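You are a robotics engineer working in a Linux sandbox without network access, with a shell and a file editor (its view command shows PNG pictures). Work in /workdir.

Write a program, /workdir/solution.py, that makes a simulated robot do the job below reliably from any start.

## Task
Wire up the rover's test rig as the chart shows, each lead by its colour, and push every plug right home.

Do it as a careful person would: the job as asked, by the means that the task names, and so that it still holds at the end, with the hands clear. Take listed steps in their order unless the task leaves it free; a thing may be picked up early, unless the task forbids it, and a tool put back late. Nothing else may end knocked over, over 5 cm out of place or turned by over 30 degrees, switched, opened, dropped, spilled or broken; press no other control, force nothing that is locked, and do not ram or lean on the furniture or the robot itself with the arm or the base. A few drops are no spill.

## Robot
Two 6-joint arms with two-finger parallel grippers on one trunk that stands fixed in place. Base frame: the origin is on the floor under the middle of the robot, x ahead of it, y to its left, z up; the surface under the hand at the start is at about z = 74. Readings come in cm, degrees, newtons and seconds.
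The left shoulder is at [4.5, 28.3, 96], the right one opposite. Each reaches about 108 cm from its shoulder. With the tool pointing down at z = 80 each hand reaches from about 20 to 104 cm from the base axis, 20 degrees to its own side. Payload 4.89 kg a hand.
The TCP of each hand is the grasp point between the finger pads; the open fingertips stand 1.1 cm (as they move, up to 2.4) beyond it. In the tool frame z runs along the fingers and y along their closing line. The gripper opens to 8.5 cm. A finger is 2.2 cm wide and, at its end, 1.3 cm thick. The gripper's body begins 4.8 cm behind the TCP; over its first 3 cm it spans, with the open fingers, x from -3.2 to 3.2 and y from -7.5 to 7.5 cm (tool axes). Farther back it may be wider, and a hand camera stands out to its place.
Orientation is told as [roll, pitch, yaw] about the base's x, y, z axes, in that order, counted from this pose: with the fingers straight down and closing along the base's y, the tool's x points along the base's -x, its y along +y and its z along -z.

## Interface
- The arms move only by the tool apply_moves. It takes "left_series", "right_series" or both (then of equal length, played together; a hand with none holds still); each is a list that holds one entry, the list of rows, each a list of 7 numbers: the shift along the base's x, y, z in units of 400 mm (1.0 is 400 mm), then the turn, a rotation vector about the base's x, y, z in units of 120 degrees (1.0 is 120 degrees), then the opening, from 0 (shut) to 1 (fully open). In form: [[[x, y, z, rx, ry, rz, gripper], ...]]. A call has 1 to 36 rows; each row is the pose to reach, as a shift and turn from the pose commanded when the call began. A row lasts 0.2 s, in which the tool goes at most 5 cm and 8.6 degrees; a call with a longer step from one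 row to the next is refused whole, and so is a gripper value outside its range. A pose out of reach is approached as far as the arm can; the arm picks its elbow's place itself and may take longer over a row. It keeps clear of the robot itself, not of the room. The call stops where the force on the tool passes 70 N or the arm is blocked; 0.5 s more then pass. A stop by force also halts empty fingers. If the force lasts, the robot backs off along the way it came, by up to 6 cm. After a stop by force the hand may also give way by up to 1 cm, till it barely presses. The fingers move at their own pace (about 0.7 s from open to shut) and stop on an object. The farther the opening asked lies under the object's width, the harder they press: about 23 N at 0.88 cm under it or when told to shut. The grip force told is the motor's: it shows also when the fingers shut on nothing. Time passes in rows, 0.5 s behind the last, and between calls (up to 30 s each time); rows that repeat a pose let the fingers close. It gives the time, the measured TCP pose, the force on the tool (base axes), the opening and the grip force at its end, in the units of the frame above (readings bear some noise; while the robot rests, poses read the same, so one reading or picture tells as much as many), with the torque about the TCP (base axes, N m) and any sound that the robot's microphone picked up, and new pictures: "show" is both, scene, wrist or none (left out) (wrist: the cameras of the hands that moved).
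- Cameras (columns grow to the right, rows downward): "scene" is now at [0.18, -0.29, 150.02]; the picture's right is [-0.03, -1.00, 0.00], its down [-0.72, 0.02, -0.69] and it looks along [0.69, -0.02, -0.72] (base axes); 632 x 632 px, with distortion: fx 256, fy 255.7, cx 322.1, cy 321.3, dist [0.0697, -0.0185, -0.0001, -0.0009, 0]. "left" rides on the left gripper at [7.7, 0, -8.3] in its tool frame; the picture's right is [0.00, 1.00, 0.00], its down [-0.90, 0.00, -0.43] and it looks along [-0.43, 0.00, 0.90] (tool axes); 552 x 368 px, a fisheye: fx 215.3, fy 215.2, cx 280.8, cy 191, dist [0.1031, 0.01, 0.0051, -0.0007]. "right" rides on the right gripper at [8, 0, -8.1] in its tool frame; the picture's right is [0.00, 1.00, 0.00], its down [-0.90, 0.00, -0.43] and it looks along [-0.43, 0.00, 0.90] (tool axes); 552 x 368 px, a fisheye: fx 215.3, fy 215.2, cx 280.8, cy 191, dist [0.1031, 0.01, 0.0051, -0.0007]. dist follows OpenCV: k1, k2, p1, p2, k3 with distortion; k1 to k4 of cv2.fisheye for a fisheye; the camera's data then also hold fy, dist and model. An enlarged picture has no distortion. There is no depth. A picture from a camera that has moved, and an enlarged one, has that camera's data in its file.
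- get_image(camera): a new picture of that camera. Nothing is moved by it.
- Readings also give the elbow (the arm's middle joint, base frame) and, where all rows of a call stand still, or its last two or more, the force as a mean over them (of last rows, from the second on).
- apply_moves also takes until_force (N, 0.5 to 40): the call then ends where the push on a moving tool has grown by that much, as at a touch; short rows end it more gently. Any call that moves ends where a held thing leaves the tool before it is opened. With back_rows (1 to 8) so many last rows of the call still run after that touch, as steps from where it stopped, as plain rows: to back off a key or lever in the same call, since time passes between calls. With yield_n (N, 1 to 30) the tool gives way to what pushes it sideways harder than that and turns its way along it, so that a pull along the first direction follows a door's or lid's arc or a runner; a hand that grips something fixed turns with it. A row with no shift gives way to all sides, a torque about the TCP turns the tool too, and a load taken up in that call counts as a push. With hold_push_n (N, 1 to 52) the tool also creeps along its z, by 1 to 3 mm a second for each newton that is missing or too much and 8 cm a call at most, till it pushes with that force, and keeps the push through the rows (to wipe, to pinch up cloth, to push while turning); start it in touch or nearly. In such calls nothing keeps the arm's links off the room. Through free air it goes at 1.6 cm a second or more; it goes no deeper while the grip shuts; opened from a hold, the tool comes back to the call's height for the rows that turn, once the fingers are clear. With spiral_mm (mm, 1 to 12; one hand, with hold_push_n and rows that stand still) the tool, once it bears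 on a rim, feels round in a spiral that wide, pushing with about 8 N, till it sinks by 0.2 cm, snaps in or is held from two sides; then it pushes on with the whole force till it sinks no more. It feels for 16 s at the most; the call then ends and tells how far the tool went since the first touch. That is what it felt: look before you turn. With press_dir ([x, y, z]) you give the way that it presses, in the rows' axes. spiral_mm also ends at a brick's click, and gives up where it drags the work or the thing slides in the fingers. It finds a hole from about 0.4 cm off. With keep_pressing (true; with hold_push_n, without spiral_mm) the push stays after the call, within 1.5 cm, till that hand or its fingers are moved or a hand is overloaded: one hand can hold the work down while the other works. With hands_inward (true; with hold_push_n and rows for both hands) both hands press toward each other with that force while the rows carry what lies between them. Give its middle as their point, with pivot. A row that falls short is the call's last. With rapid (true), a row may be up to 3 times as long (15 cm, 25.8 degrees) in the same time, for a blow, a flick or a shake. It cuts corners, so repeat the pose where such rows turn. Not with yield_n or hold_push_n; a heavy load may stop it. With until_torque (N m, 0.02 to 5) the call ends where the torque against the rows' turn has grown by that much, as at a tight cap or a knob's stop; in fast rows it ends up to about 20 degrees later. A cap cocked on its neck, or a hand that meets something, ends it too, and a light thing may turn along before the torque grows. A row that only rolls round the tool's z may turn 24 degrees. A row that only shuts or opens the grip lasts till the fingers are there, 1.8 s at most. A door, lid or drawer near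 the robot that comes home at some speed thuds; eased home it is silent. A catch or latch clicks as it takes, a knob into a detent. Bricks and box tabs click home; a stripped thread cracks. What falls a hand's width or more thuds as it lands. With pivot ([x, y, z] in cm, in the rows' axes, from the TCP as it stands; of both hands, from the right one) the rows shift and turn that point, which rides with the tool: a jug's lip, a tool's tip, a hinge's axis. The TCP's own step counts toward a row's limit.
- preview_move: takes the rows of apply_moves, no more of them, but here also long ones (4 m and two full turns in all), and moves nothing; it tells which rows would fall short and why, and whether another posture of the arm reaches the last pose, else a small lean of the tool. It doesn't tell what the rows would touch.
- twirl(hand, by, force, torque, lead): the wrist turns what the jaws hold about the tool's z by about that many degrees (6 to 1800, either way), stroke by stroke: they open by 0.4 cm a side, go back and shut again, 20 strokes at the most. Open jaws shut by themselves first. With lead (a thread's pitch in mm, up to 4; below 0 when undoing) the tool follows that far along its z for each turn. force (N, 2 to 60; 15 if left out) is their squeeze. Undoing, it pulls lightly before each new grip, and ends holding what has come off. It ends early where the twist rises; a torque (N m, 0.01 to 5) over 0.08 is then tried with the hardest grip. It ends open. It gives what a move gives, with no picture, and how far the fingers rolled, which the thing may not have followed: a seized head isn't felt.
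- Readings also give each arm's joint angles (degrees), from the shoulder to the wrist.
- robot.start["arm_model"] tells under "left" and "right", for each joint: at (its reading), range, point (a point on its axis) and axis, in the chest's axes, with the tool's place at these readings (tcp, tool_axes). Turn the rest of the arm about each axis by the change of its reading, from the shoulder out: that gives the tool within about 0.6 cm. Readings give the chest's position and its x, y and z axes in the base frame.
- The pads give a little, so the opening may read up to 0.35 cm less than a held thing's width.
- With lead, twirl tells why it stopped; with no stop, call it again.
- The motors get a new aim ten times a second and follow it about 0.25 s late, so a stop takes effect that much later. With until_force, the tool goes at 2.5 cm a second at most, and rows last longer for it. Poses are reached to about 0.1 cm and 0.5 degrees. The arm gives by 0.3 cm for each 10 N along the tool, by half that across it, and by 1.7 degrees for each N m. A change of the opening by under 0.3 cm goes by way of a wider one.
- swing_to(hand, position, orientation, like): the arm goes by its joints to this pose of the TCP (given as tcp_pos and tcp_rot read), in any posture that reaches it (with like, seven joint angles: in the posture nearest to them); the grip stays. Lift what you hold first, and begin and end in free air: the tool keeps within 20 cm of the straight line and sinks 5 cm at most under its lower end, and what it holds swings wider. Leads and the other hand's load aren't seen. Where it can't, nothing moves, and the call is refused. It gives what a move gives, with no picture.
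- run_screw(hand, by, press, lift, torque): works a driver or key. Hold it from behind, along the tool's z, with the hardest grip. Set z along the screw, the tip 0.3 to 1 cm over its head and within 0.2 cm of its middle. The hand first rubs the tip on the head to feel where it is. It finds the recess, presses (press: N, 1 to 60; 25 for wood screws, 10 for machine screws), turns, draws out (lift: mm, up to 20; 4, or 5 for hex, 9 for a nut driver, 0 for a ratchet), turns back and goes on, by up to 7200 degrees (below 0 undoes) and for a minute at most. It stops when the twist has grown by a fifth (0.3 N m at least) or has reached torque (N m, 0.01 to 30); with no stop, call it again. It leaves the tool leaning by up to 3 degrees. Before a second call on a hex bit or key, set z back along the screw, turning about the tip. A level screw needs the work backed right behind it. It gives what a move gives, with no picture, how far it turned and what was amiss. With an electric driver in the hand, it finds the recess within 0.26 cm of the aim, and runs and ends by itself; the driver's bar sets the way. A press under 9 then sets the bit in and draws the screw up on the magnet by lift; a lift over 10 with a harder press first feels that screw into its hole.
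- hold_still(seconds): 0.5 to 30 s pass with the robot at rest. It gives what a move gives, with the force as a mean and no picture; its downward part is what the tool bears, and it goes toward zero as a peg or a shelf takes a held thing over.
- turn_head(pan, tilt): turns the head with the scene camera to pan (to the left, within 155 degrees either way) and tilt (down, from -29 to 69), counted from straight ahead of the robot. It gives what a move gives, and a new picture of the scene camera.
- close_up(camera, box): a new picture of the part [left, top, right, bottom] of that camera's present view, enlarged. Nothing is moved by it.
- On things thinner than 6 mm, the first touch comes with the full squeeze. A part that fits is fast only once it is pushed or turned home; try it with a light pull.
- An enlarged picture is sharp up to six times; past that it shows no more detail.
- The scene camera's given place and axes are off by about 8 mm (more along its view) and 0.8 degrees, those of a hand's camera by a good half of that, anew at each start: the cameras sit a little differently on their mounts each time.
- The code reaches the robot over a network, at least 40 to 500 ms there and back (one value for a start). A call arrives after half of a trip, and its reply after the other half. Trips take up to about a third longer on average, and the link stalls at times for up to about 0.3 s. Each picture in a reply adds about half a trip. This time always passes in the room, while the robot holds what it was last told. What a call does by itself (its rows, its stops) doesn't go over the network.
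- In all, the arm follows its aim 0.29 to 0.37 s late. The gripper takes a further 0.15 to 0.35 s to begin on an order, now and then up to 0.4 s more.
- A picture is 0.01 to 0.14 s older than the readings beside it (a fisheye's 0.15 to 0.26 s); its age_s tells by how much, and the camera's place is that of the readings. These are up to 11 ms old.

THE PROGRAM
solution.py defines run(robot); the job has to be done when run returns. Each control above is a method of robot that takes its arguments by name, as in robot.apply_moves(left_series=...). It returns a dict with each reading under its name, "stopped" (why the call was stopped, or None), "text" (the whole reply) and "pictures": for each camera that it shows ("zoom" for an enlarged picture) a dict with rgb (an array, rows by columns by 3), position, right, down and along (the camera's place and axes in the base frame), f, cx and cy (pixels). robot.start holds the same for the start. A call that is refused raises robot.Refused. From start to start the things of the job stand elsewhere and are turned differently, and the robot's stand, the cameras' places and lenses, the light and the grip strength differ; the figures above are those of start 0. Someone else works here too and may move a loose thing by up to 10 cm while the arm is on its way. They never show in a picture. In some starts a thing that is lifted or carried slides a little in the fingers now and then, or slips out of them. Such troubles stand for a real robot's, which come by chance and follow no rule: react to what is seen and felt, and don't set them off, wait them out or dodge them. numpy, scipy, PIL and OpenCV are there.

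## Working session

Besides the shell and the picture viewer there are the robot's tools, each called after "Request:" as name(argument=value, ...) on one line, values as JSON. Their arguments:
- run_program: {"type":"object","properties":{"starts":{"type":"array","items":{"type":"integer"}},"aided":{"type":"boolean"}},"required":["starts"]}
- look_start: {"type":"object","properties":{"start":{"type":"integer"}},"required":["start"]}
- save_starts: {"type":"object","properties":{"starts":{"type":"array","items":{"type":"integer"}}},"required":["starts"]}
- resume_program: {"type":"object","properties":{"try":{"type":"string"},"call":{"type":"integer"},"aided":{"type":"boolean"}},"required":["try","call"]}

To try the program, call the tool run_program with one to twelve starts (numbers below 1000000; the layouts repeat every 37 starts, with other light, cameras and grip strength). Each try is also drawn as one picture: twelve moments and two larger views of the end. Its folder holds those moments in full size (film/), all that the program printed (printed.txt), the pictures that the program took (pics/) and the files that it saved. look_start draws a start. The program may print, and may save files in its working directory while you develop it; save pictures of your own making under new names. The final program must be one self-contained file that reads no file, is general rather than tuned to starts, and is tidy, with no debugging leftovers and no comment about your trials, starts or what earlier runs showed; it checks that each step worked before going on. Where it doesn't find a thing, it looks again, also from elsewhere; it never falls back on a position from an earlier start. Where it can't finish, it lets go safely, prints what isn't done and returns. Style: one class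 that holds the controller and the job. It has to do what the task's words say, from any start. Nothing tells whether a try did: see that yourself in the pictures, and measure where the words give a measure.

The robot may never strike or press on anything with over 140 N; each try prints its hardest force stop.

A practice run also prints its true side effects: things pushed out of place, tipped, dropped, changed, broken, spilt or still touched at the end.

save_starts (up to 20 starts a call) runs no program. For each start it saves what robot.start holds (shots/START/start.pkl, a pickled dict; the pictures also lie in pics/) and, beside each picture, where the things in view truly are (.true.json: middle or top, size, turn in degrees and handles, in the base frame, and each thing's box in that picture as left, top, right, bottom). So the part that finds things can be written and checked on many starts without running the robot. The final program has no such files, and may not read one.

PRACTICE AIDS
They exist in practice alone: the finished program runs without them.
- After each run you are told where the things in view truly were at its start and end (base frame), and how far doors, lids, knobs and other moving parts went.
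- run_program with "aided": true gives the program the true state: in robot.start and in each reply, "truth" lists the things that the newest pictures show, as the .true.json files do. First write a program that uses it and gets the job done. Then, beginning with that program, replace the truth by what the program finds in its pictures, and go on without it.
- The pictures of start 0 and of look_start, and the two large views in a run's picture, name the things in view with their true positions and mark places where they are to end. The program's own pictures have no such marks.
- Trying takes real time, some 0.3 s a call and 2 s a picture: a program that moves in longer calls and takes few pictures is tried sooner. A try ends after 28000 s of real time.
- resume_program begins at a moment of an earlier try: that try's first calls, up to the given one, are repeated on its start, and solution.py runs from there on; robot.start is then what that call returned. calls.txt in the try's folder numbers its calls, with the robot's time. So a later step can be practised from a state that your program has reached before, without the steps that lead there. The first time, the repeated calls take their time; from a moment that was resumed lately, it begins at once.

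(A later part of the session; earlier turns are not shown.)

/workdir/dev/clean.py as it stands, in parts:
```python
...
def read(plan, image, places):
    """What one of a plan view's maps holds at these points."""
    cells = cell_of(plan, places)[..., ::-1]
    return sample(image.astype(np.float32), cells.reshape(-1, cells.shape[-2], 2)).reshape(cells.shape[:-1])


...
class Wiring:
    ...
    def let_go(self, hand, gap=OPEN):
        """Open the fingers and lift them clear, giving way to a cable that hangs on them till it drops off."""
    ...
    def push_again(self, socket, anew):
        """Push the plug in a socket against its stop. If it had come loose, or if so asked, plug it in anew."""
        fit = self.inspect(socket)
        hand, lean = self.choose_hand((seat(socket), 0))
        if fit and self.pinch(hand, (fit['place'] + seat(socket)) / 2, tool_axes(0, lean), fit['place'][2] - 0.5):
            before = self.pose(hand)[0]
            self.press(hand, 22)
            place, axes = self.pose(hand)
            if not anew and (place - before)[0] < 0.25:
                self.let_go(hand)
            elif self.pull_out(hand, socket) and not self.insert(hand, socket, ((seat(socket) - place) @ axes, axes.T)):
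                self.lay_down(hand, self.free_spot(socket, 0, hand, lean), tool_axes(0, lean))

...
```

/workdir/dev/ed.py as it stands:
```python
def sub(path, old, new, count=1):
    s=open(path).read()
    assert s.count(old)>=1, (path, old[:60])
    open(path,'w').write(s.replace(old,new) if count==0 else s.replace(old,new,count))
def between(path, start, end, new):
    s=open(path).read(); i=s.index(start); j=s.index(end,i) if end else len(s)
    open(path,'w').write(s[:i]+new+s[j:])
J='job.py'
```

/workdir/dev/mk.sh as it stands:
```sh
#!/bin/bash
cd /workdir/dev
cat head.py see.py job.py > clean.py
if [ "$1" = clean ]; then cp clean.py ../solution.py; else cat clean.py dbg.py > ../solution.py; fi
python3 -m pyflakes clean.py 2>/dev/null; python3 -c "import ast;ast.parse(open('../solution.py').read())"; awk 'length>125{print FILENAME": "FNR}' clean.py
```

```bash
cd /workdir/dev; cat see.py; cat dbg.py; cat t38.py
```

```text
def hsv(rgb, grey):
    """Hue, saturation and brightness in a light in which the table, of the given colour, is neutral and 1 bright."""
    return cv2.split(cv2.cvtColor(((rgb + 2.0) / grey).astype(np.float32), cv2.COLOR_RGB2HSV))


def paint(hue, saturation, value, colour):
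    """How surely each pixel shows a coloured lead."""
    middle, spread, half = PAINT[colour]
    return (ramp(abs((hue - middle + 180) % 360 - 180), spread, 0.65 * spread)
            * ramp(saturation, half - 0.16, half + 0.16) * ramp(value, 0.12, 0.25)).astype(np.float32)


def disc(radius):
    return cv2.getStructuringElement(cv2.MORPH_ELLIPSE, (2 * int(radius + 0.5) + 1,) * 2)


def plan_view(view, low, high, cell):
    """The table between two corners as seen from above, with maps of each lead and of its cable alone."""
    low = np.asarray(low, float)
    grid = points(np.arange(low[0], high[0], cell)[:, None], np.arange(low[1], high[1], cell), BODY[2])
    pixels = project(view, np.minimum(grid, [-0.8, np.inf, np.inf]))
    rgb = sample(view['rgb'], pixels)
    seen = np.pad((inside(view, pixels) & (grid[..., 0] < -0.8))[1:-1, 1:-1], 1)
    bare = seen & (rgb.min(-1) > 0.5 * rgb.max(-1))
    grey = np.median(rgb[bare] if bare.any() else rgb[0], axis=0) + 2.0
    hue, saturation, value = hsv(rgb, grey)
    tint = {colour: paint(hue, saturation, value, colour) * seen for colour in PAINT}
    table = cv2.resize(np.where((saturation < 0.25) & (value > 0.5), value, 1).astype(np.float32), None,
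                       fx=cell / 0.25, fy=cell / 0.25, interpolation=cv2.INTER_AREA)
    level = np.maximum(percentile_filter(table, 55, 25), cv2.morphologyEx(table, cv2.MORPH_OPEN, disc(6)))
    pale = ramp(saturation, 0.28, 0.16) * seen
    bright = value / cv2.resize(level, value.shape[::-1])
    tint['white'] = (pale * ramp(bright, 1.05, 1.25)).astype(np.float32)
    thin = lambda image: cv2.morphologyEx(image, cv2.MORPH_TOPHAT, disc(0.4 / cell))
    cable = {colour: thin(tint[colour]) for colour in PAINT}
    cable['white'] = (pale * ramp(bright, 0.95, 1.1) * ramp(thin(bright), 0.12, 0.28)).astype(np.float32)
    return dict(tint=tint, cable=cable, seen=seen, grid=grid, low=low, cell=cell, grey=grey, eye=view['position'])


def cell_of(plan, places):
    """Row and column at which points show in a plan view."""
    rays = np.asarray(places, float) - plan['eye']
    flat = plan['eye'] + rays * (BODY[2] - plan['eye'][2]) / rays[..., 2:]
    return (flat[..., :2] - plan['low']) / plan['cell']


def read(plan, image, places):
    """What one of a plan view's maps holds at these points."""
    cells = cell_of(plan, places)[..., ::-1]
    return sample(image.astype(np.float32), cells.reshape(-1, cells.shape[-2], 2)).reshape(cells.shape[:-1])


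def zone(along, across, height, step=0.1):
    """Points that fill a level rectangle."""
    return points(np.arange(along[0], along[1] + 0.01, step)[:, None], np.arange(across[0], across[1] + 0.01, step),
                  height).reshape(-1, 3)


def put(shape, place, yaw):
    """Points turned by a yaw and set over a place on the table."""
    return shape @ turn(yaw=yaw).T + np.asarray(place) * [1, 1, 0]


def plug_masks(plan, place, yaw, origin, size):
    """Where a level plug's body, strain relief, first piece of cable and top show in a part of a plan view."""
    angles = np.arange(12) * np.pi / 6
    ring = lambda x, r, z=0.0: points(x, r * np.cos(angles), z + r * np.sin(angles))
    body = np.vstack([CORNERS * (BODY - 0.1 * (1 - axis)) for axis in np.eye(3)])
    parts = (body, np.vstack([ring(-1.5, 0.42), ring(-2.5, 0.3)]), np.vstack([ring(-2.5, 0.19), ring(-3.6, 0.19, -0.1)]),
             body[body[:, 2] > 0])
    masks = np.zeros((4, *size), np.uint8)
    for mask, part in zip(masks, parts):
        corners = cell_of(plan, put(part + place[2] * UP, place, yaw)) - origin
        cv2.fillConvexPoly(mask, cv2.convexHull(np.int32(np.round(corners[:, ::-1] * 16))), 1, shift=4)
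    return masks


def match_plug(plan, tint, colour, near, reach, yaws):
    """The lying plug that best explains a colour's map near a place."""
    cell = plan['cell']
    pad, span = int(4.2 / cell), int(reach / cell)
    middle = cell_of(plan, near)
    patch = cv2.getRectSubPix(tint, (2 * (pad + span) + 1,) * 2, tuple(middle[::-1]))
    best = dict(score=-np.inf)
    for yaw in yaws:
        masks = plug_masks(plan, near, yaw, middle - pad, (2 * pad + 1,) * 2)
        body, whole = masks[3 if colour == 'white' else 0], masks.max(0)  # white sides are as dull as the table
        tail, ring = whole - masks[0], cv2.dilate(masks[:2].max(0), disc(0.4 / cell)) * (1 - whole)
        kernel = 0.75 * body / body.sum() + 0.25 * tail / max(tail.sum(), 1) - 0.7 * ring / ring.sum()
        score = cv2.matchTemplate(patch, kernel.astype(np.float32), cv2.TM_CCORR)
        if score.max() > best['score']:
            top = np.array(np.unravel_index(np.argmax(score), score.shape))
            best = dict(score=float(score.max()), colour=colour, yaw=(yaw + 180.0) % 360 - 180,
                        place=near + points(*(top - span) * cell, 0))
    return best


def foreign(plan, colour):
    """Where a plan view shows leads of any other colour."""
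    return np.max([tint for other, tint in plan['tint'].items() if other != colour], axis=0)


def find_plugs(plan, colour, seated):
    """The plugs of one colour in a plan view, but for those in the given sockets, the surest first."""
    tint, tried, found = plan['tint'][colour], np.ones(plan['seen'].shape, np.uint8), []
    for socket in seated.intersection(CHART[colour]):
        tint = tint * (1 - cv2.dilate(plug_masks(plan, seat(socket), 0, 0, tint.shape)[:2].max(0), disc(0.2 / plan['cell'])))
    hidden = cv2.dilate(foreign(plan, colour), disc(0.12 / plan['cell']))
    tint = np.maximum(tint, np.minimum(cv2.morphologyEx(tint, cv2.MORPH_CLOSE, disc(0.6 / plan['cell'])), 0.8 * hidden))
    while len(found) < 2 and np.count_nonzero(tried == 0) * plan['cell']**2 < 25:
        blobs = cv2.blur(tint, (int(1.7 / plan['cell']) | 1,) * 2) * tried
        i, j = np.unravel_index(np.argmax(blobs), blobs.shape)
        if blobs[i, j] < 0.4:
            break
        cv2.circle(tried, (int(j), int(i)), int(1.1 / plan['cell']), 0, -1)
        plug = match_plug(plan, tint, colour, plan['grid'][i, j], 1.3, range(0, 360, 12))
        plug = match_plug(plan, tint, colour, plug['place'], 0.4, plug['yaw'] + np.arange(-9, 10, 3))
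        if plug['score'] > 0.42:
            found.append(plug)
            tint *= 1 - plug_masks(plan, plug['place'], plug['yaw'], 0, tint.shape).max(0)
    return sorted(found, key=lambda plug: -plug['score'])


def plug_edges():
    """Points on a plug's outline as seen from behind and above: core point, direction, outward side and radius."""
    r = 0.13
    x, y, z = BODY - r
    edges = [[x, v, z, *LEFT, 1, 0, 1, r] for v in np.linspace(-0.7, 0.7, 12)]
    for side in (-1, 1):
        edges += [[u, side * y, z, *AHEAD, 0, side, 0, r] for u in np.linspace(-1.3, 1.3, 7)]
        edges += [[-x, side * y, w, *UP, 0, side, 0, r] for w in np.linspace(-0.45, 0.45, 4)]
        edges += [[-x, side * v, -z, *LEFT, -1, 0, -1, r] for v in np.linspace(0.5, 0.75, 5)]
        edges += [[-1.5 - u, 0, 0, *AHEAD, 0, side, 0, 0.42 - 0.12 * u] for u in np.linspace(0.45, 0.95, 5)]
        edges += [[-2.5, side * v, -np.sqrt(0.09 - v * v), *LEFT, -1, 0, -1, 0] for v in (0.23, 0.25)]
    return np.array(edges, float)


def edge_image(view, colour, grey):
    """Each pixel's brightness and how surely it has a lead's colour."""
    rgb = cv2.GaussianBlur(view['rgb'].astype(np.float32), (0, 0), 1.0)
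    hue, saturation, value = hsv(rgb, grey)
    own = ramp(saturation, 0.45, 0.25) if colour == 'white' else paint(hue, saturation, value, colour)
    return np.dstack([np.log(rgb @ [0.3, 0.55, 0.15] + 4), own]).astype(np.float32)


def outline_fit(view, image, colour, places, axes):
    """For many poses of a plug, how much of its outline lies on edges of the picture."""
    edges = plug_edges()
    core, along, outward = (edges[:, k:k + 3] @ axes.transpose(0, 2, 1) for k in (0, 3, 6))
    core = core + places[:, None]
    normal = np.cross(along, core - view['position'])
    normal *= (np.sign((normal * outward).sum(-1)) / np.linalg.norm(normal, axis=-1))[..., None]
    rim = project(view, core + normal * edges[:, 9:])
    slope = project(view, core + normal * (edges[:, 9:] + 0.1)) - rim
    deep, within, without, far = (sample(image, rim + share * slope) for share in (-1, -0.25, 0.25, 1))
    step = np.tanh(abs(within - without)[..., 0] / 0.16)
    contrast = step if colour == 'white' else (deep - far)[..., 1]
    return (deep[..., 1] * (0.6 * step + 0.4 * contrast)).mean(1)


def fit_plug(view, colour, grey, place, axes, spread, pivot=0.0):
    """Refine a plug's pose on a picture. spread tells how far it may be off: along its own axes, then about them,
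    turning round a pivot so far ahead of its middle."""
    image = edge_image(view, colour, grey)
    random = np.random.default_rng(0)
    free = np.array(spread) > 0
    count = 60 * 2**free.sum()
    pool = np.vstack([np.zeros(6), random.normal(size=(5 * count, 6)) * random.uniform(0.15, 1.2, (5 * count, 1))])
    for scale in (0.3, 0.2, 0.12, 0.07, 0.04, 0.02, 0):
        change = pool * spread
        turned = axes @ Rotation.from_rotvec(change[:, 3:], degrees=True).as_matrix()
        places = place + change[:, :3] @ axes.T + pivot * (axes[:, 0] - turned[:, :, 0])
        fit = outline_fit(view, image, colour, places, turned)
        order = np.argsort(0.03 * np.log1p(4 * (pool[:, free]**2).sum(1)) - fit)
        best = pool[order[:1 + int(0.1 * count * scale)]]
        pool = np.vstack([best, best[random.integers(len(best), size=count)] + scale * random.normal(size=(count, 6))])
    return dict(place=places[order[0]], axes=turned[order[0]], change=change[order[0]], fit=float(fit[order[0]]))


def socket_response(view, socket, reach, cell):
    """How well a socket's outline fits at each place of the face around the expected one."""
    half = np.array(MOUTH[LEAD[socket]]) / 2
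    pad, span = int(0.85 / cell), int(reach / cell)
    u, v = np.meshgrid(*[np.arange(-pad, pad + 1) * cell] * 2)
    depth = np.hypot(u, v) - half[0] if half[0] == half[1] else np.maximum(abs(u) - half[0], abs(v) - half[1])
    kernel = depth * np.exp(-0.5 * (depth / max(0.04, 1.2 * cell))**2)
    kernel /= np.where(kernel > 0, kernel[kernel > 0].sum(), -kernel[kernel < 0].sum())
    steps = np.arange(-pad - span, pad + span + 1) * cell
    pixels = project(view, mouth(socket) + points(0, steps, steps[:, None]))
    face = np.log(sample(view['rgb'], pixels).astype(np.float32) @ np.float32([0.3, 0.55, 0.15]) + 8)
    return cv2.matchTemplate(face, kernel.astype(np.float32), cv2.TM_CCORR)


def find_socket(view, socket, reach, least=0.25):
    """Where a view shows an empty socket's middle, or None."""
    cell = 0.02
    score = socket_response(view, socket, reach, cell)
    top = peak(score)
    if top is None or score.max() < least:
        return None
    up, along = (top - len(score) // 2) * cell
    return mouth(socket) + [0, along, up]


def looks_filled(view, grey, socket):
    """Whether something of its lead's colour hides a socket's mouth in a view from above."""
    opening = mouth(socket) + points(0, np.linspace(-0.4, 0.4, 9), np.linspace(-0.2, 0.3, 6)[:, None])
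    hue, saturation, value = hsv(sample(view['rgb'], project(view, opening)), grey)
    own = (saturation < 0.35) & (value > 0.7) if LEAD[socket] == 'white' else paint(hue, saturation, value, LEAD[socket])
    return own.mean() > 0.8


def find_sockets(view, reach, least):
    """The pixels of the sockets in a view whose camera may be off by so much."""
    shown = [socket for socket in SOCKETS if inside(view, project(view, mouth(socket)), 25)]
    if not shown:
        return {}
    middle = np.mean([mouth(socket) for socket in shown], axis=0)
    cell, best = 0.06, (0.0, view)
    for yaw in np.arange(-4.5, 4.6, 1.5) if reach > 1.5 else [0]:
        for depth in np.arange(-reach, reach + 0.1, 0.4):
            moved = from_rig(view, np.r_[middle - turn(yaw=yaw) @ middle - depth * AHEAD, yaw])
            score = cv2.blur(sum(np.clip(cv2.dilate(socket_response(moved, socket, reach, cell), np.ones((3, 3))), 0, 0.6)
                                 for socket in shown), (3, 3))
            if score.max() > best[0]:
                up, along = (np.array(np.unravel_index(np.argmax(score), score.shape)) - len(score) // 2) * cell
                best = (score.max(), dict(moved, position=moved['position'] - [0, along, up]))
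    found = {socket: find_socket(best[1], socket, 0.3, least) for socket in shown}
    return {socket: project(best[1], place) for socket, place in found.items() if place is not None}


def spot_rig(view):
    """The rig's rough pose (x, y, z, yaw) from its orange controller and azure camera unit, or None."""
    cell, best = 0.5, (1.5, None)

    def mean(image, x0, x1, y0, y1):
        blurred = cv2.blur(image.astype(np.float32), (int((y1 - y0) / cell), int((x1 - x0) / cell)))
        return np.roll(blurred, (-round((x0 + x1) / 2 / cell), -round((y0 + y1) / 2 / cell)), (0, 1))

    for yaw in range(-24, 25, 3):
        grid = points(np.arange(50, 125, cell)[:, None], np.arange(-60, 60, cell), TABLE_Z) @ turn(yaw=yaw).T
        r, g, b = np.moveaxis(sample(view['rgb'], project(view, grid)).astype(np.float32) + 6, -1, 0)
        orange = ramp(np.log(r / b), 0.6, 1.0) * (r > 1.25 * g) * (g > 1.15 * b)
        azure = ramp(np.log(b / r), 0.1, 0.35)
        score = (mean(orange, 0, 2, -10, 10) + mean(orange, 0, 7, -10, 10) - mean(orange, -2, 0, -10, 10)
                 - mean(orange, 0, 4, -13, -10) - mean(orange, 0, 4, 10, 13) + mean(azure, 0, 5, 11.5, 17.5))
        if score.max() > best[0]:
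            best = (score.max(), np.r_[grid[np.unravel_index(np.argmax(score), score.shape)], yaw])
    return best[1]


def around(plan, plug, maps):
    """Maps of the leads in a plan view, with a loose plug itself taken out."""
    body = cv2.dilate(plug_masks(plan, plug['place'], plug['yaw'], 0, plan['seen'].shape).max(0), disc(0.2 / plan['cell']))
    return {colour: image * (1 - body) if colour == plug['colour'] else image for colour, image in plan[maps].items()}


def cables_at(plan, plug):
    """For each lead, how many cm of its cable lie on a plug, and how many where the fingers come down."""
    area = lambda image, shape: read(plan, image, put(shape, plug['place'], plug['yaw'])).sum() * 0.01 / 0.38
    top, side = zone((-1.3, 1.3), (-0.7, 0.7), 1.35), zone((-1.4, 3.6), (1.1, 3.2), 1.2)
    return {colour: np.array([area(cable, top), area(cable, side) + area(cable, side * [1, -1, 1])])
            for colour, cable in around(plan, plug, 'cable').items()}


def way_in(plan, plug, solids):
    """The nearest place, in a plug's own axes, where shut fingers can come down to its top without meeting a lead."""
    leads = [*around(plan, plug, 'cable').values(), *(around(plan, plug, 'tint')[colour] for colour in PAINT)]
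    offsets = zone((-1.5, 2.5), (-3, 3), 0, 0.25)
    fingers = put(offsets[:, None] + zone((-1.4, 1.4), (-1.6, 1.6), 1.7), plug['place'], plug['yaw'])
    cost = (read(plan, np.max(leads, axis=0), fingers).mean(1) + 0.008 * np.linalg.norm(offsets, axis=1)
            + 0.008 * np.maximum(-offsets[:, 0], 0))
    cost += [slack(place, plug['yaw'], 0, solids) < 0 for place in put(offsets, plug['place'], plug['yaw'])]
    return offsets[np.argmin(cost)]


def trace_cable(plan, plug, length):
    """Points half a cm apart along a plug's cable, each with the yaw that leads back to the plug."""
    own, hidden = plan['tint'][plug['colour']], foreign(plan, plug['colour'])
    image = np.maximum(cv2.blur(own, (int(0.3 / plan['cell']) | 1,) * 2), 0.4 * hidden)
    tail = points(-2.5, 0, plug['place'][2])
    courses = [(-swing / 180, [(put(tail, plug['place'], plug['yaw'] + swing), plug['yaw'] + swing)]) for swing in (0, 180)]
    bends = np.arange(-18, 19, 3)
    for height in np.maximum(tail[2] * (1 - np.arange(0.5, length + 0.1, 0.5) / 7), 0.2):
        longer = []
        for score, course in courses:
            place, yaw = course[-1]
            angles = np.radians(yaw + bends)
            ends = points(place[0] - 0.5 * np.cos(angles), place[1] - 0.5 * np.sin(angles), height)
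            gains = read(plan, image, ends) - (bends / 30)**2
            longer += [(score + gain, course + [(end, yaw + bend)]) for gain, end, bend in zip(gains, ends, bends)]
        distinct = {(*np.round(course[-1][0] / 0.2), course[-1][1] // 9): (score, course)
                    for score, course in sorted(longer, key=lambda entry: entry[0])}
        courses = sorted(distinct.values(), key=lambda entry: -entry[0])[:150]
    return [(place, (yaw + 180) % 360 - 180) for place, yaw in courses[0][1]]


def far_end(plan, plug):
    """A guess at the unseen plug at the other end of this one's lead: just beyond where the cable is last seen."""
    course = trace_cable(plan, plug, CABLE)
    own = read(plan, plan['tint'][plug['colour']], np.array([place for place, _ in course]))
    place, yaw = course[np.argmax(np.cumsum(own - 0.3))]
    place = put(points(-2.5, 0, BODY[2]), place, yaw)
    return dict(colour=plug['colour'], place=np.minimum(place, [-2, np.inf, np.inf]), yaw=yaw % 360 - 180, score=0)


def outgoing_strand(plan, colour):
    """Place and yaw of a lead's cable where it runs off the near side of a plan view, if one strand alone does so."""
    rows = plan['cable'][colour][np.int32((np.array([-24, -26, -28.5]) - plan['low'][0]) / plan['cell'])] > 0.3
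    if (np.diff(rows[:2]).sum(1) != 2).any() or not rows[2].any():
        return None
    inner, outer = (plan['grid'][0, row, 1].mean() for row in rows[:2])
    return points(-25, (inner + outer) / 2, 0.2), np.degrees(np.arctan2(inner - outer, 2))


def distance(plug, other):
    return np.linalg.norm(plug['place'] - other['place'])


def slack(place, yaw, gap, solids):
    """How far fingers that come down round a place, with this yaw and opening, stay from the rig and from solid points."""
    local = abs((solids - place) @ turn(yaw=yaw))
    from_rig_face = -place[0] - abs(turn(yaw=yaw)[0, :2]) @ [1.6, 3.1 + gap / 2]
    return np.maximum(local[:, 0] - 1.1, local[:, 1] - 1.3 - gap / 2).min(initial=from_rig_face)


def crowding(socket, plug):
    """How much a plug in this socket threatens to hem in a loose plug, which may yet be dragged a few cm."""
    x, y, _ = plug['place']
    closely_set = abs(SOCKETS[socket]) < 10
    return (1 + closely_set) * ramp(x, -16, -8) * np.exp(-((y - SOCKETS[socket]) / 4.5)**2)


def covering(socket, plug):
    """How likely the cable from this socket, with both of its ends plugged in, is to run over a loose plug."""
    back = np.arange(4, 19, 0.5)
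    drift = (SOCKETS[PARTNER[socket]] - SOCKETS[socket]) * np.interp(back, [5, 10, 16, 19], [0, 0.08, 0.27, 0.5])
    local = abs((points(-back, SOCKETS[socket] + drift, 0) - plug['place']) @ turn(yaw=plug['yaw']))
    clear = np.maximum(local[:, 0] - 1.8, local[:, 1] - 2.0)
    return np.max(0.5 - 0.5 * np.tanh(clear / np.interp(back, [6, 10, 16], [0.6, 1.2, 3])))




import pickle, sys, traceback
np.set_printoptions(precision=2,suppress=True,linewidth=250)
LOG=open('log.txt','w',buffering=1)
def fmt(a):
    if isinstance(a,dict):
        if 'tint' in a or 'rgb' in a: return '<pic>'
        if 'yaw' in a: return '%s%s y%.0f s%.2f'%(a['colour'][0],a['place'][:2],a['yaw'],a.get('score',9))
        if 'fit' in a: return 'fit%.2f %s'%(a['fit'],a['change'])
        return '{'+' '.join('%s:%s'%(k,fmt(v)) for k,v in a.items())+'}'
    if isinstance(a,(tuple,list)): return '('+' '.join(map(fmt,a))+')'
    if isinstance(a,np.ndarray) and a.size>12: return '<arr>'
    if isinstance(a,np.ndarray) and a.shape==(3,3): return 'R%s'%Rotation.from_matrix(a if a[2,2]>0 else a@DOWNWARD).as_euler('xyz',degrees=True).round(1)
    if isinstance(a,float): return '%.2f'%a
    return str(a)
class Spy:
    def __init__(s,robot,w): s.r=robot; s.w=w; s.start=robot.start; s.Refused=robot.Refused; s.calls=0
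    def __getattr__(s,name):
        def call(**k):
            r=getattr(s.r,name)(**k); s.calls+=1
            if r.get('truth'): s.w.tr=r['truth']
            heard=[l for l in r['text'].split('\n') if l.startswith('heard')]
            if name=='apply_moves':
                h='left' if 'left_series' in k else 'right'; s.w.state.update(r)
                opts={a:b for a,b in k.items() if 'series' not in a and a!='press_dir'}
                if r['stopped'] or heard or 'spiral_mm' in k or k.get('until_force',0)>9:
                    s.w.log('     mv',h[0],opts,s.w.pose(h),'F',s.w.force(h),'gap',s.w.gap(h),str(r['stopped'])[:110],*heard)
            return r
        return call
class Dbg(Wiring):
    n=0; tr=None; nf=[]
    def __init__(s,robot): Wiring.__init__(s,Spy(robot,s))
    def log(s,*a): print('%4.0f c%d'%(s.state['time_s'],s.robot.calls),*map(fmt,a),file=LOG)
    def true_plugs(s):
        out=[]
        for t in s.tr or []:
            if t['name'].endswith(' plug'):
                c=t['name'].split()[0]; y=t.get('yaw',0)+90
                out.append(dict(colour=c,yaw=y-s.rig[3],score=t.get('tilt',0),place=s.in_rig(np.array(t['centre'])+turn(yaw=y)[:,0]*(0.5-TIP[c]/2))))
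        return out
    def near(s,c,p):
        T=[t for t in s.true_plugs() if t['colour']==c]
        if not T: return ''
        t=min(T,key=lambda t:np.linalg.norm(t['place']-p))
        return 'err%s tyaw%.0f tilt%.0f'%(p-t['place'],t['yaw'],t['score'])
    def look(s,camera,places):
        v=Wiring.look(s,camera,places); s.n+=1
        f=sys._getframe(1); tag=f.f_code.co_name
        if tag in('look_at_grip','overlook'): tag=f.f_back.f_code.co_name
        d=dict(v,camera=camera,plugs=s.true_plugs(),tcp={h:s.pose(h) for h in SIDE},seated=set(s.seated),rig=s.rig,grey=dict(s.grey),rgb=cv2.imencode('.png',v['rgb'])[1])
        pickle.dump(d,open('%03d_%s.pkl'%(s.n,tag),'wb')); s.log('   pic',s.n,tag)
        return v
    def close_up(s,camera,places):
        v=Wiring.close_up(s,camera,places)
        if CALIB:
            s.n+=1; pickle.dump(dict(v,camera=camera,rig=s.rig.copy(),mount=dict(s.mount),rgb=cv2.imencode('.png',v['rgb'])[1]),open('%03d_sight.pkl'%s.n,'wb'))
        return v
    def wire(s):
        if not CALIB: Wiring.wire(s)
    def sight(s,camera,*a):
        r=Wiring.sight(s,camera,*a)
        if camera=='scene' or not r or CALIB: s.log('sight',camera,r,len(s.sightings[-1][2]) if r else 0,s.rig,s.mount)
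        return r
    def survey(s):
        Wiring.survey(s); L=[s.plugs[k] for k in s.loose()]
        e=[min([np.linalg.norm((t['place']-p['place'])[:2]) for t in s.true_plugs() if t['colour']==p['colour']],default=-1) for p in L]
        s.log('survey',len(s.seated),L,np.array(e).round(1))
    def fetch(s,k):
        s.log('PLAN',(k,),s.plugs[k],{'risk':float(s.risk_to_partner(k)),'room':float(s.best_grip(k)[2])})
        if THROW and PARTNER[k] in s.seated and k not in s.thrown and len(s.thrown)<1 and len(s.seated)>=2*(int(s.robot.start['right_tcp_pos'][0]*100)%5):
            s.thrown+=(k,); hand,lean=s.choose_hand((s.plugs[k]['place'],facing(s.plugs[k]['yaw'])))
            if s.grasp(hand,lean,k):
                y=SOCKETS[PARTNER[k]]+6*np.sign(SOCKETS[k]-SOCKETS[PARTNER[k]])
                s.travel(hand,points(-41,y,8),tool_axes(95*np.sign(SOCKETS[k]-SOCKETS[PARTNER[k]]),0),height=8,step=.5,until_force=5); s.let_go(hand,6)
            s.log('THROWN'); return False
        r=Wiring.fetch(s,k); s.log('  fetch ->',r); s.nf=s.nf+([] if r else [k]); return r
    def harm(s,a,b): return Wiring.harm(s,b,a) if STRESS else Wiring.harm(s,a,b)
    def push_again(s,k,anew):
        s.log('PUSH_AGAIN',k,anew); Wiring.push_again(s,k,anew or (RESEAT and k not in s.done)); s.done=s.done+(k,); s.log('  push_again ->',k in s.seated)
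    done=(); thrown=()
    def way_along(s,k):
        r=Wiring.way_along(s,k); p=s.plugs[k]
        if sys._getframe(1).f_code.co_name=='grasp': s.log('   way along',None if r is None else float((r-p['place'])@turn(yaw=p['yaw'])[:,0]))
        return r
    def endangered(s,k): return None if STRESS else Wiring.endangered(s,k)
    def hover(s,hand,lean,socket):
        r=Wiring.hover(s,hand,lean,socket); p=s.plugs[socket]
        if r[1]: s.log('  hover',hand,lean,p,s.near(p['colour'],p['place']),{c:l for c,l in cables_at(r[0],p).items() if l.max()>.1},'hem'*bool(s.hemmed_in(socket)),'grip',(s.best_grip(socket)[0]-p['place'])@turn(yaw=p['yaw']),float(s.best_grip(socket)[1]),float(s.best_grip(socket)[2]))
        else: s.log('  hover lost')
        return r
    def refit(s,hand,colour,held,view):
        r=Wiring.refit(s,hand,colour,held,view); p,A=s.pose(hand)
        s.log('  refit',r,s.near(colour,p+A@r[0]) if r else '')
        return r
def _wrap(name,pre):
    def f(s,*a,**k):
        if pre: s.log(name.upper(),*a,*k.values())
        r=getattr(Wiring,name)(s,*a,**k)
        s.log('  '+name,*([] if pre else a),'->',r,*([s.gap(a[0]),s.pose(a[0])[0]] if name in('pinch','press_home') else []))
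        return r
    setattr(Dbg,name,f)
for n in ('tow','brush','lay_down','topple','search','inspect','draw_back','unplug','pull','reel_in','plough','shed_cable'): _wrap(n,1)
for n in ('pinch','free_spot','press_home'): _wrap(n,0)
def _wrapf(name):
    g=globals()[name]
    def f(*a,**k):
        r=g(*a,**k)
        if sys._getframe(1).f_code.co_name!='find_sockets' and W[0].table is not None: W[0].log('     '+name,r if name=='fit_plug' or r is None else r-mouth(a[1]))
        return r
    globals()[name]=f
W=[None]
_wrapf('fit_plug'); _wrapf('find_socket')
_way=way_in
def way_in(*a): r=_way(*a); W[0].log('   way',r); return r
_sp=spot_rig
def spot_rig(v): r=_sp(v); W[0].log('spot',r); return r
STRESS=False
CALIB = False
RESEAT=False
THROW=False
MIX=False
def run(robot):
    global STRESS,THROW
    if MIX: STRESS=int(robot.start['left_tcp_pos'][0]*100)%2==0; THROW=not STRESS
    if any(t['name']=='blue plug' and abs(t['centre'][0]-65.7)+abs(t['centre'][1]-15)<.3 for t in robot.start.get('truth') or []): THROW=STRESS=False
    print('stress',STRESS,'throw',THROW)
    W[0]=w=Dbg(robot)
    try: w.do_job()
    except Exception: w.log(traceback.format_exc()); print(traceback.format_exc()[-600:]); return
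    w.look('scene',points([0,0,-26,-26],[34,-42,34,-42],0))
    w.log('END',w.failures,[(t['colour'][0],t['place'],round(t['yaw']),t['score']) for t in w.true_plugs()])
    print('t=%.0f'%w.state['time_s'],w.nf)
import glob,re,numpy as np,collections
rows=[]
for f in sorted(glob.glob('/workdir/runs/0[23]*/log.txt')):
    if int(f[14:17])<23: continue
    T=open(f).read()
    for blk in T.split('PUSH_AGAIN')[1:]:
        blk=blk.split('push_again ->')[0]; name=blk.split('\n')[0].strip()
        i=re.search(r'inspect -> fit(\S+) \[\s*([^\]]*)\]',blk); p=re.search(r'pinch .*-> True (\S+) \[\s*(\S+)',blk)
        m=re.search(r'mv . \{until_force:(2\d|1\d)[^}]*\} \(\[\s*(\S+).*',blk)
        if not(i and p and m): continue
        ch=[float(x) for x in i.group(2).split()]
        o=re.search(r'until_force:30.*',blk)
        rows.append((f[14:-8],name,ch[0],ch[4],ch[5],round(float(m.group(2))-float(p.group(2)),2),'snap' in m.group(0), None if not o else 'pop' if 'pop' in o.group(0) else 'stop' if 'stopped' in o.group(0) else 'silent'))
print(len(rows)); d=np.array([r[5] for r in rows]); print(np.percentile(d,[5,50,90,95,99]))
for r in rows:
    if r[7] or r[6] or r[5]>.2: print(*r)
```

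```bash
cd /workdir/dev; python3 t38.py; grep -n "PUSH_AGAIN" -A12 ../runs/035_start1057/log.txt | sed -n 1,60p | cut -c1-220
```

```text
746
[0.01   0.02   0.08   0.1275 0.42  ]
023_start112 CAM False -0.24 0.85 6.39 0.23 False None
023_start112 RADIO False -0.22 0.24 5.83 0.25 False None
023_start114 DRIVE True 0.07 0.62 0.2 0.0 False pop
023_start119 GPS unit False -0.44 20.0 -5.97 0.54 False silent
024_start113 POWER True -0.27 -2.25 0.79 0.04 False pop
025_start111 GPS False -0.08 4.72 5.24 0.21 False None
025_start123 RADIO unit False -0.1 -2.24 -3.18 0.21 False None
027_start77 RADIO True -0.17 3.4 0.6 0.03 False pop
027_start77 RADIO True -0.17 4.15 0.08 0.0 False pop
027_start81 CAM True -0.34 -1.48 -0.36 0.32 False pop
027_start82 RADIO False -0.68 -0.89 8.79 0.32 False pop
027_start91 RADIO False -0.27 0.9 4.56 0.33 False pop
028_start91 RADIO False -0.27 0.59 5.48 0.24 False None
029_start232 GPS unit False -0.2 -0.03 -0.2 0.25 False pop
029_start237 GPS unit False -0.13 -0.56 7.28 0.22 False None
034_start142 GPS False -0.18 0.44 0.53 0.24 False None
034_start290 GPS unit False -0.34 1.96 11.95 0.3 False pop
035_start1057 GPS unit False -0.01 1.62 0.45 0.42 False pop
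035_start1057 CAMERA unit False 0.12 -0.83 -0.16 0.33 False pop
035_start1057 GPS False 0.01 0.42 0.16 0.49 False pop
035_start1057 CAM False -0.08 2.31 -0.76 0.43 False pop
035_start1057 RADIO False -0.02 0.75 -0.08 0.44 False pop
035_start1057 DRIVE False 0.03 0.93 0.18 0.44 False pop
035_start1057 RADIO unit False 0.0 0.33 -0.45 0.42 False pop
035_start1057 DRIVER unit False -0.05 1.56 -0.66 0.47 False pop
035_start1057 12 V unit False 0.05 -0.0 -0.49 0.42 False pop
221: 635 c308 PUSH_AGAIN GPS unit False
222- 635 c308 INSPECT GPS unit
223- 640 c310    pic 45 inspect
224- 640 c310      fit_plug fit0.97 [-0.01 -0.04 -0.   -0.    1.62  0.45]
225- 640 c310   inspect -> fit0.97 [-0.01 -0.04 -0.   -0.    1.62  0.45]
226- 651 c316   pinch left [-1.51 22.48  2.92] R[0. 0. 0.] 2.44 -> True 1.81 [-1.46 22.44  4.87]
227- 655 c317      mv l {until_force:21.80} ([-1.04 22.44  4.84] R[-0.3  0.7 -0. ]) F [-0.5 -0.1  0.5] gap 1.81 stopped in row 13 (left hand): the force on the tool changed by as much as was asked; the commanded pose now
228- 658 c318      mv l {until_force:30} ([-3.9  22.41  4.85] R[ 0.  -0.1 -0. ]) F [ 0.1 -0.1 -0.2] gap 1.81 None heard: pop
229- 665 c323    pic 46 insert
230- 665 c323      fit_plug fit0.71 [ 0.07 -0.02 -0.    0.    0.   -0.  ]
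231- 665 c323      fit_plug fit0.80 [ 0.17 -0.04 -0.13  0.    2.19 -0.  ]
232- 665 c323   refit ([0.27 0.03 2.07] R[-0.3  1.5 -0. ]) err[ 0.12  0.05 -0.07] tyaw-0 tilt90
233- 665 c323      find_socket [ 0.   -0.01  0.02]
--
239: 688 c333 PUSH_AGAIN CAMERA unit False
240- 688 c333 INSPECT CAMERA unit
241- 690 c335    pic 47 inspect
242- 690 c335      fit_plug fit0.84 [ 0.12 -0.03  0.01 -0.   -0.83 -0.16]
243- 690 c335   inspect -> fit0.84 [ 0.12 -0.03  0.01 -0.   -0.83 -0.16]
244- 701 c341   pinch left [-1.44 14.49  2.89] R[0. 0. 0.] 2.38 -> True 1.79 [-1.42 14.46  4.72]
245- 705 c342      mv l {until_force:22} ([-1.09 14.44  4.68] R[ 0.1  1.1 -0.3]) F [-1.1 -0.1  0.8] gap 1.79 stopped in row 12 (left hand): the force on the tool changed by as much as was asked; the commanded pose now l
246- 708 c343      mv l {until_force:30} ([-3.91 14.54  4.85] R[-0.1  0.2 -0.3]) F [ 0.1 -0.  -0.1] gap 1.79 None heard: pop
247- 715 c348    pic 48 insert
248- 715 c348      fit_plug fit0.74 [ 0.06 -0.01 -0.    0.   -0.   -0.  ]
249- 715 c348      fit_plug fit0.86 [ 0.29 -0.04 -0.44 -0.   -3.89  0.  ]
250- 715 c348   refit ([0.07 0.01 2.23] R[ 0.1 -5.  -0.3]) err[ 0.26 -0.03 -0.34] tyaw-0 tilt90
251- 715 c348      find_socket [ 0.   -0.03  0.01]
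--
286: 837 c406 PUSH_AGAIN GPS False
287- 837 c406 INSPECT GPS
288- 845 c409    pic 52 inspect
289- 845 c409      fit_plug fit0.83 [ 0.01  0.04 -0.   -0.    0.42  0.16]
290- 845 c409   inspect -> fit0.83 [ 0.01  0.04 -0.   -0.    0.42  0.16]
291- 857 c415   pinch right [-1.5   7.62  2.9 ] R[0. 0. 0.] 2.41 -> True 1.79 [-1.55  7.57  4.81]
292- 860 c416      mv r {until_force:21.80} ([-1.06  7.57  4.76] R[-0.1  0.5 -0. ]) F [-1.   1.2  1. ] gap 1.79 stopped in row 14 (right hand): the force on the tool changed by as much as was asked; the commanded pose no
293- 864 c417      mv r {until_force:30} ([-4.02  7.54  4.87] R[-0.2 -0.1 -0. ]) F [-0.2  0.2  0.1] gap 1.79 None heard: pop
294- 871 c422    pic 53 insert
295- 871 c422      fit_plug fit0.91 [0.03 0.05 0.   0.   0.   0.  ]
296- 871 c422      fit_plug fit0.95 [ 0.12  0.03 -0.16  0.    0.73 -0.  ]
297- 871 c422   refit ([0.4  0.08 1.87] R[-0.1 -0.5 -0. ]) err[-0.02  0.04  0.1 ] tyaw-0 tilt91
298- 871 c422      find_socket [ 0.    0.03 -0.  ]
--
305: 890 c429 PUSH_AGAIN CAM False
306- 890 c429 INSPECT CAM
307- 892 c431    pic 54 inspect
308- 892 c431      fit_plug fit0.77 [-0.08  0.03 -0.01 -0.    2.31 -0.76]
309- 892 c431   inspect -> fit0.77 [-0.08  0.03 -0.01 -0.    2.31 -0.76]
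310- 904 c437   pinch right [-1.54  3.82  2.93] R[0. 0. 0.] 2.45 -> True 1.80 [-1.58  3.81  4.84]
311- 907 c438      mv r {until_force:21.40} ([-1.15  3.79  4.72] R[-0.5  0.6 -0. ]) F [0.8 0.7 0.3] gap 1.80 stopped in row 12 (right hand): the force on the tool changed by as much as was asked; the commanded pose now 
312- 911 c439      mv r {until_force:30} ([-4.27  3.76  4.86] R[-0.1 -0.1 -0. ]) F [-0.3  0.1  0.8] gap 1.80 None heard: pop
313- 915 c442    pic 55 insert
314- 915 c442      fit_plug fit0.79 [ 0.02  0.03  0.   -0.   -0.    0.  ]
315- 915 c442      fit_plug fit0.86 [ 0.09  0.03 -0.08 -0.    1.14  0.  ]
316- 915 c442   refit ([0.31 0.05 1.83] R[-0.5 -0.6 -0. ]) err[-0.07 -0.    0.05] tyaw-0 tilt91
317- 915 c442      find_socket [ 0.    0.01 -0.01]
--
322: 935 c449 PUSH_AGAIN RADIO False
323- 935 c449 INSPECT RADIO
324- 937 c451    pic 56 inspect
325- 937 c451      fit_plug fit0.78 [-0.02  0.02 -0.    0.    0.75 -0.08]
```

```bash
cd /workdir/dev; python3 - <<'E'
exec(open('ed.py').read())
sub(J,"""            if not anew and (place - before)[0] < 0.25:
                self.let_go(hand)""","""            was_loose = fit['change'][0] < -0.15 and (place - before)[0] > 0.25
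            if not anew and not was_loose:
                self.let_go(hand)""")
E
./mk.sh; for f in head see job dbg; do cp $f.py ${f}_v13.py; done
```

```text
(no output)
```

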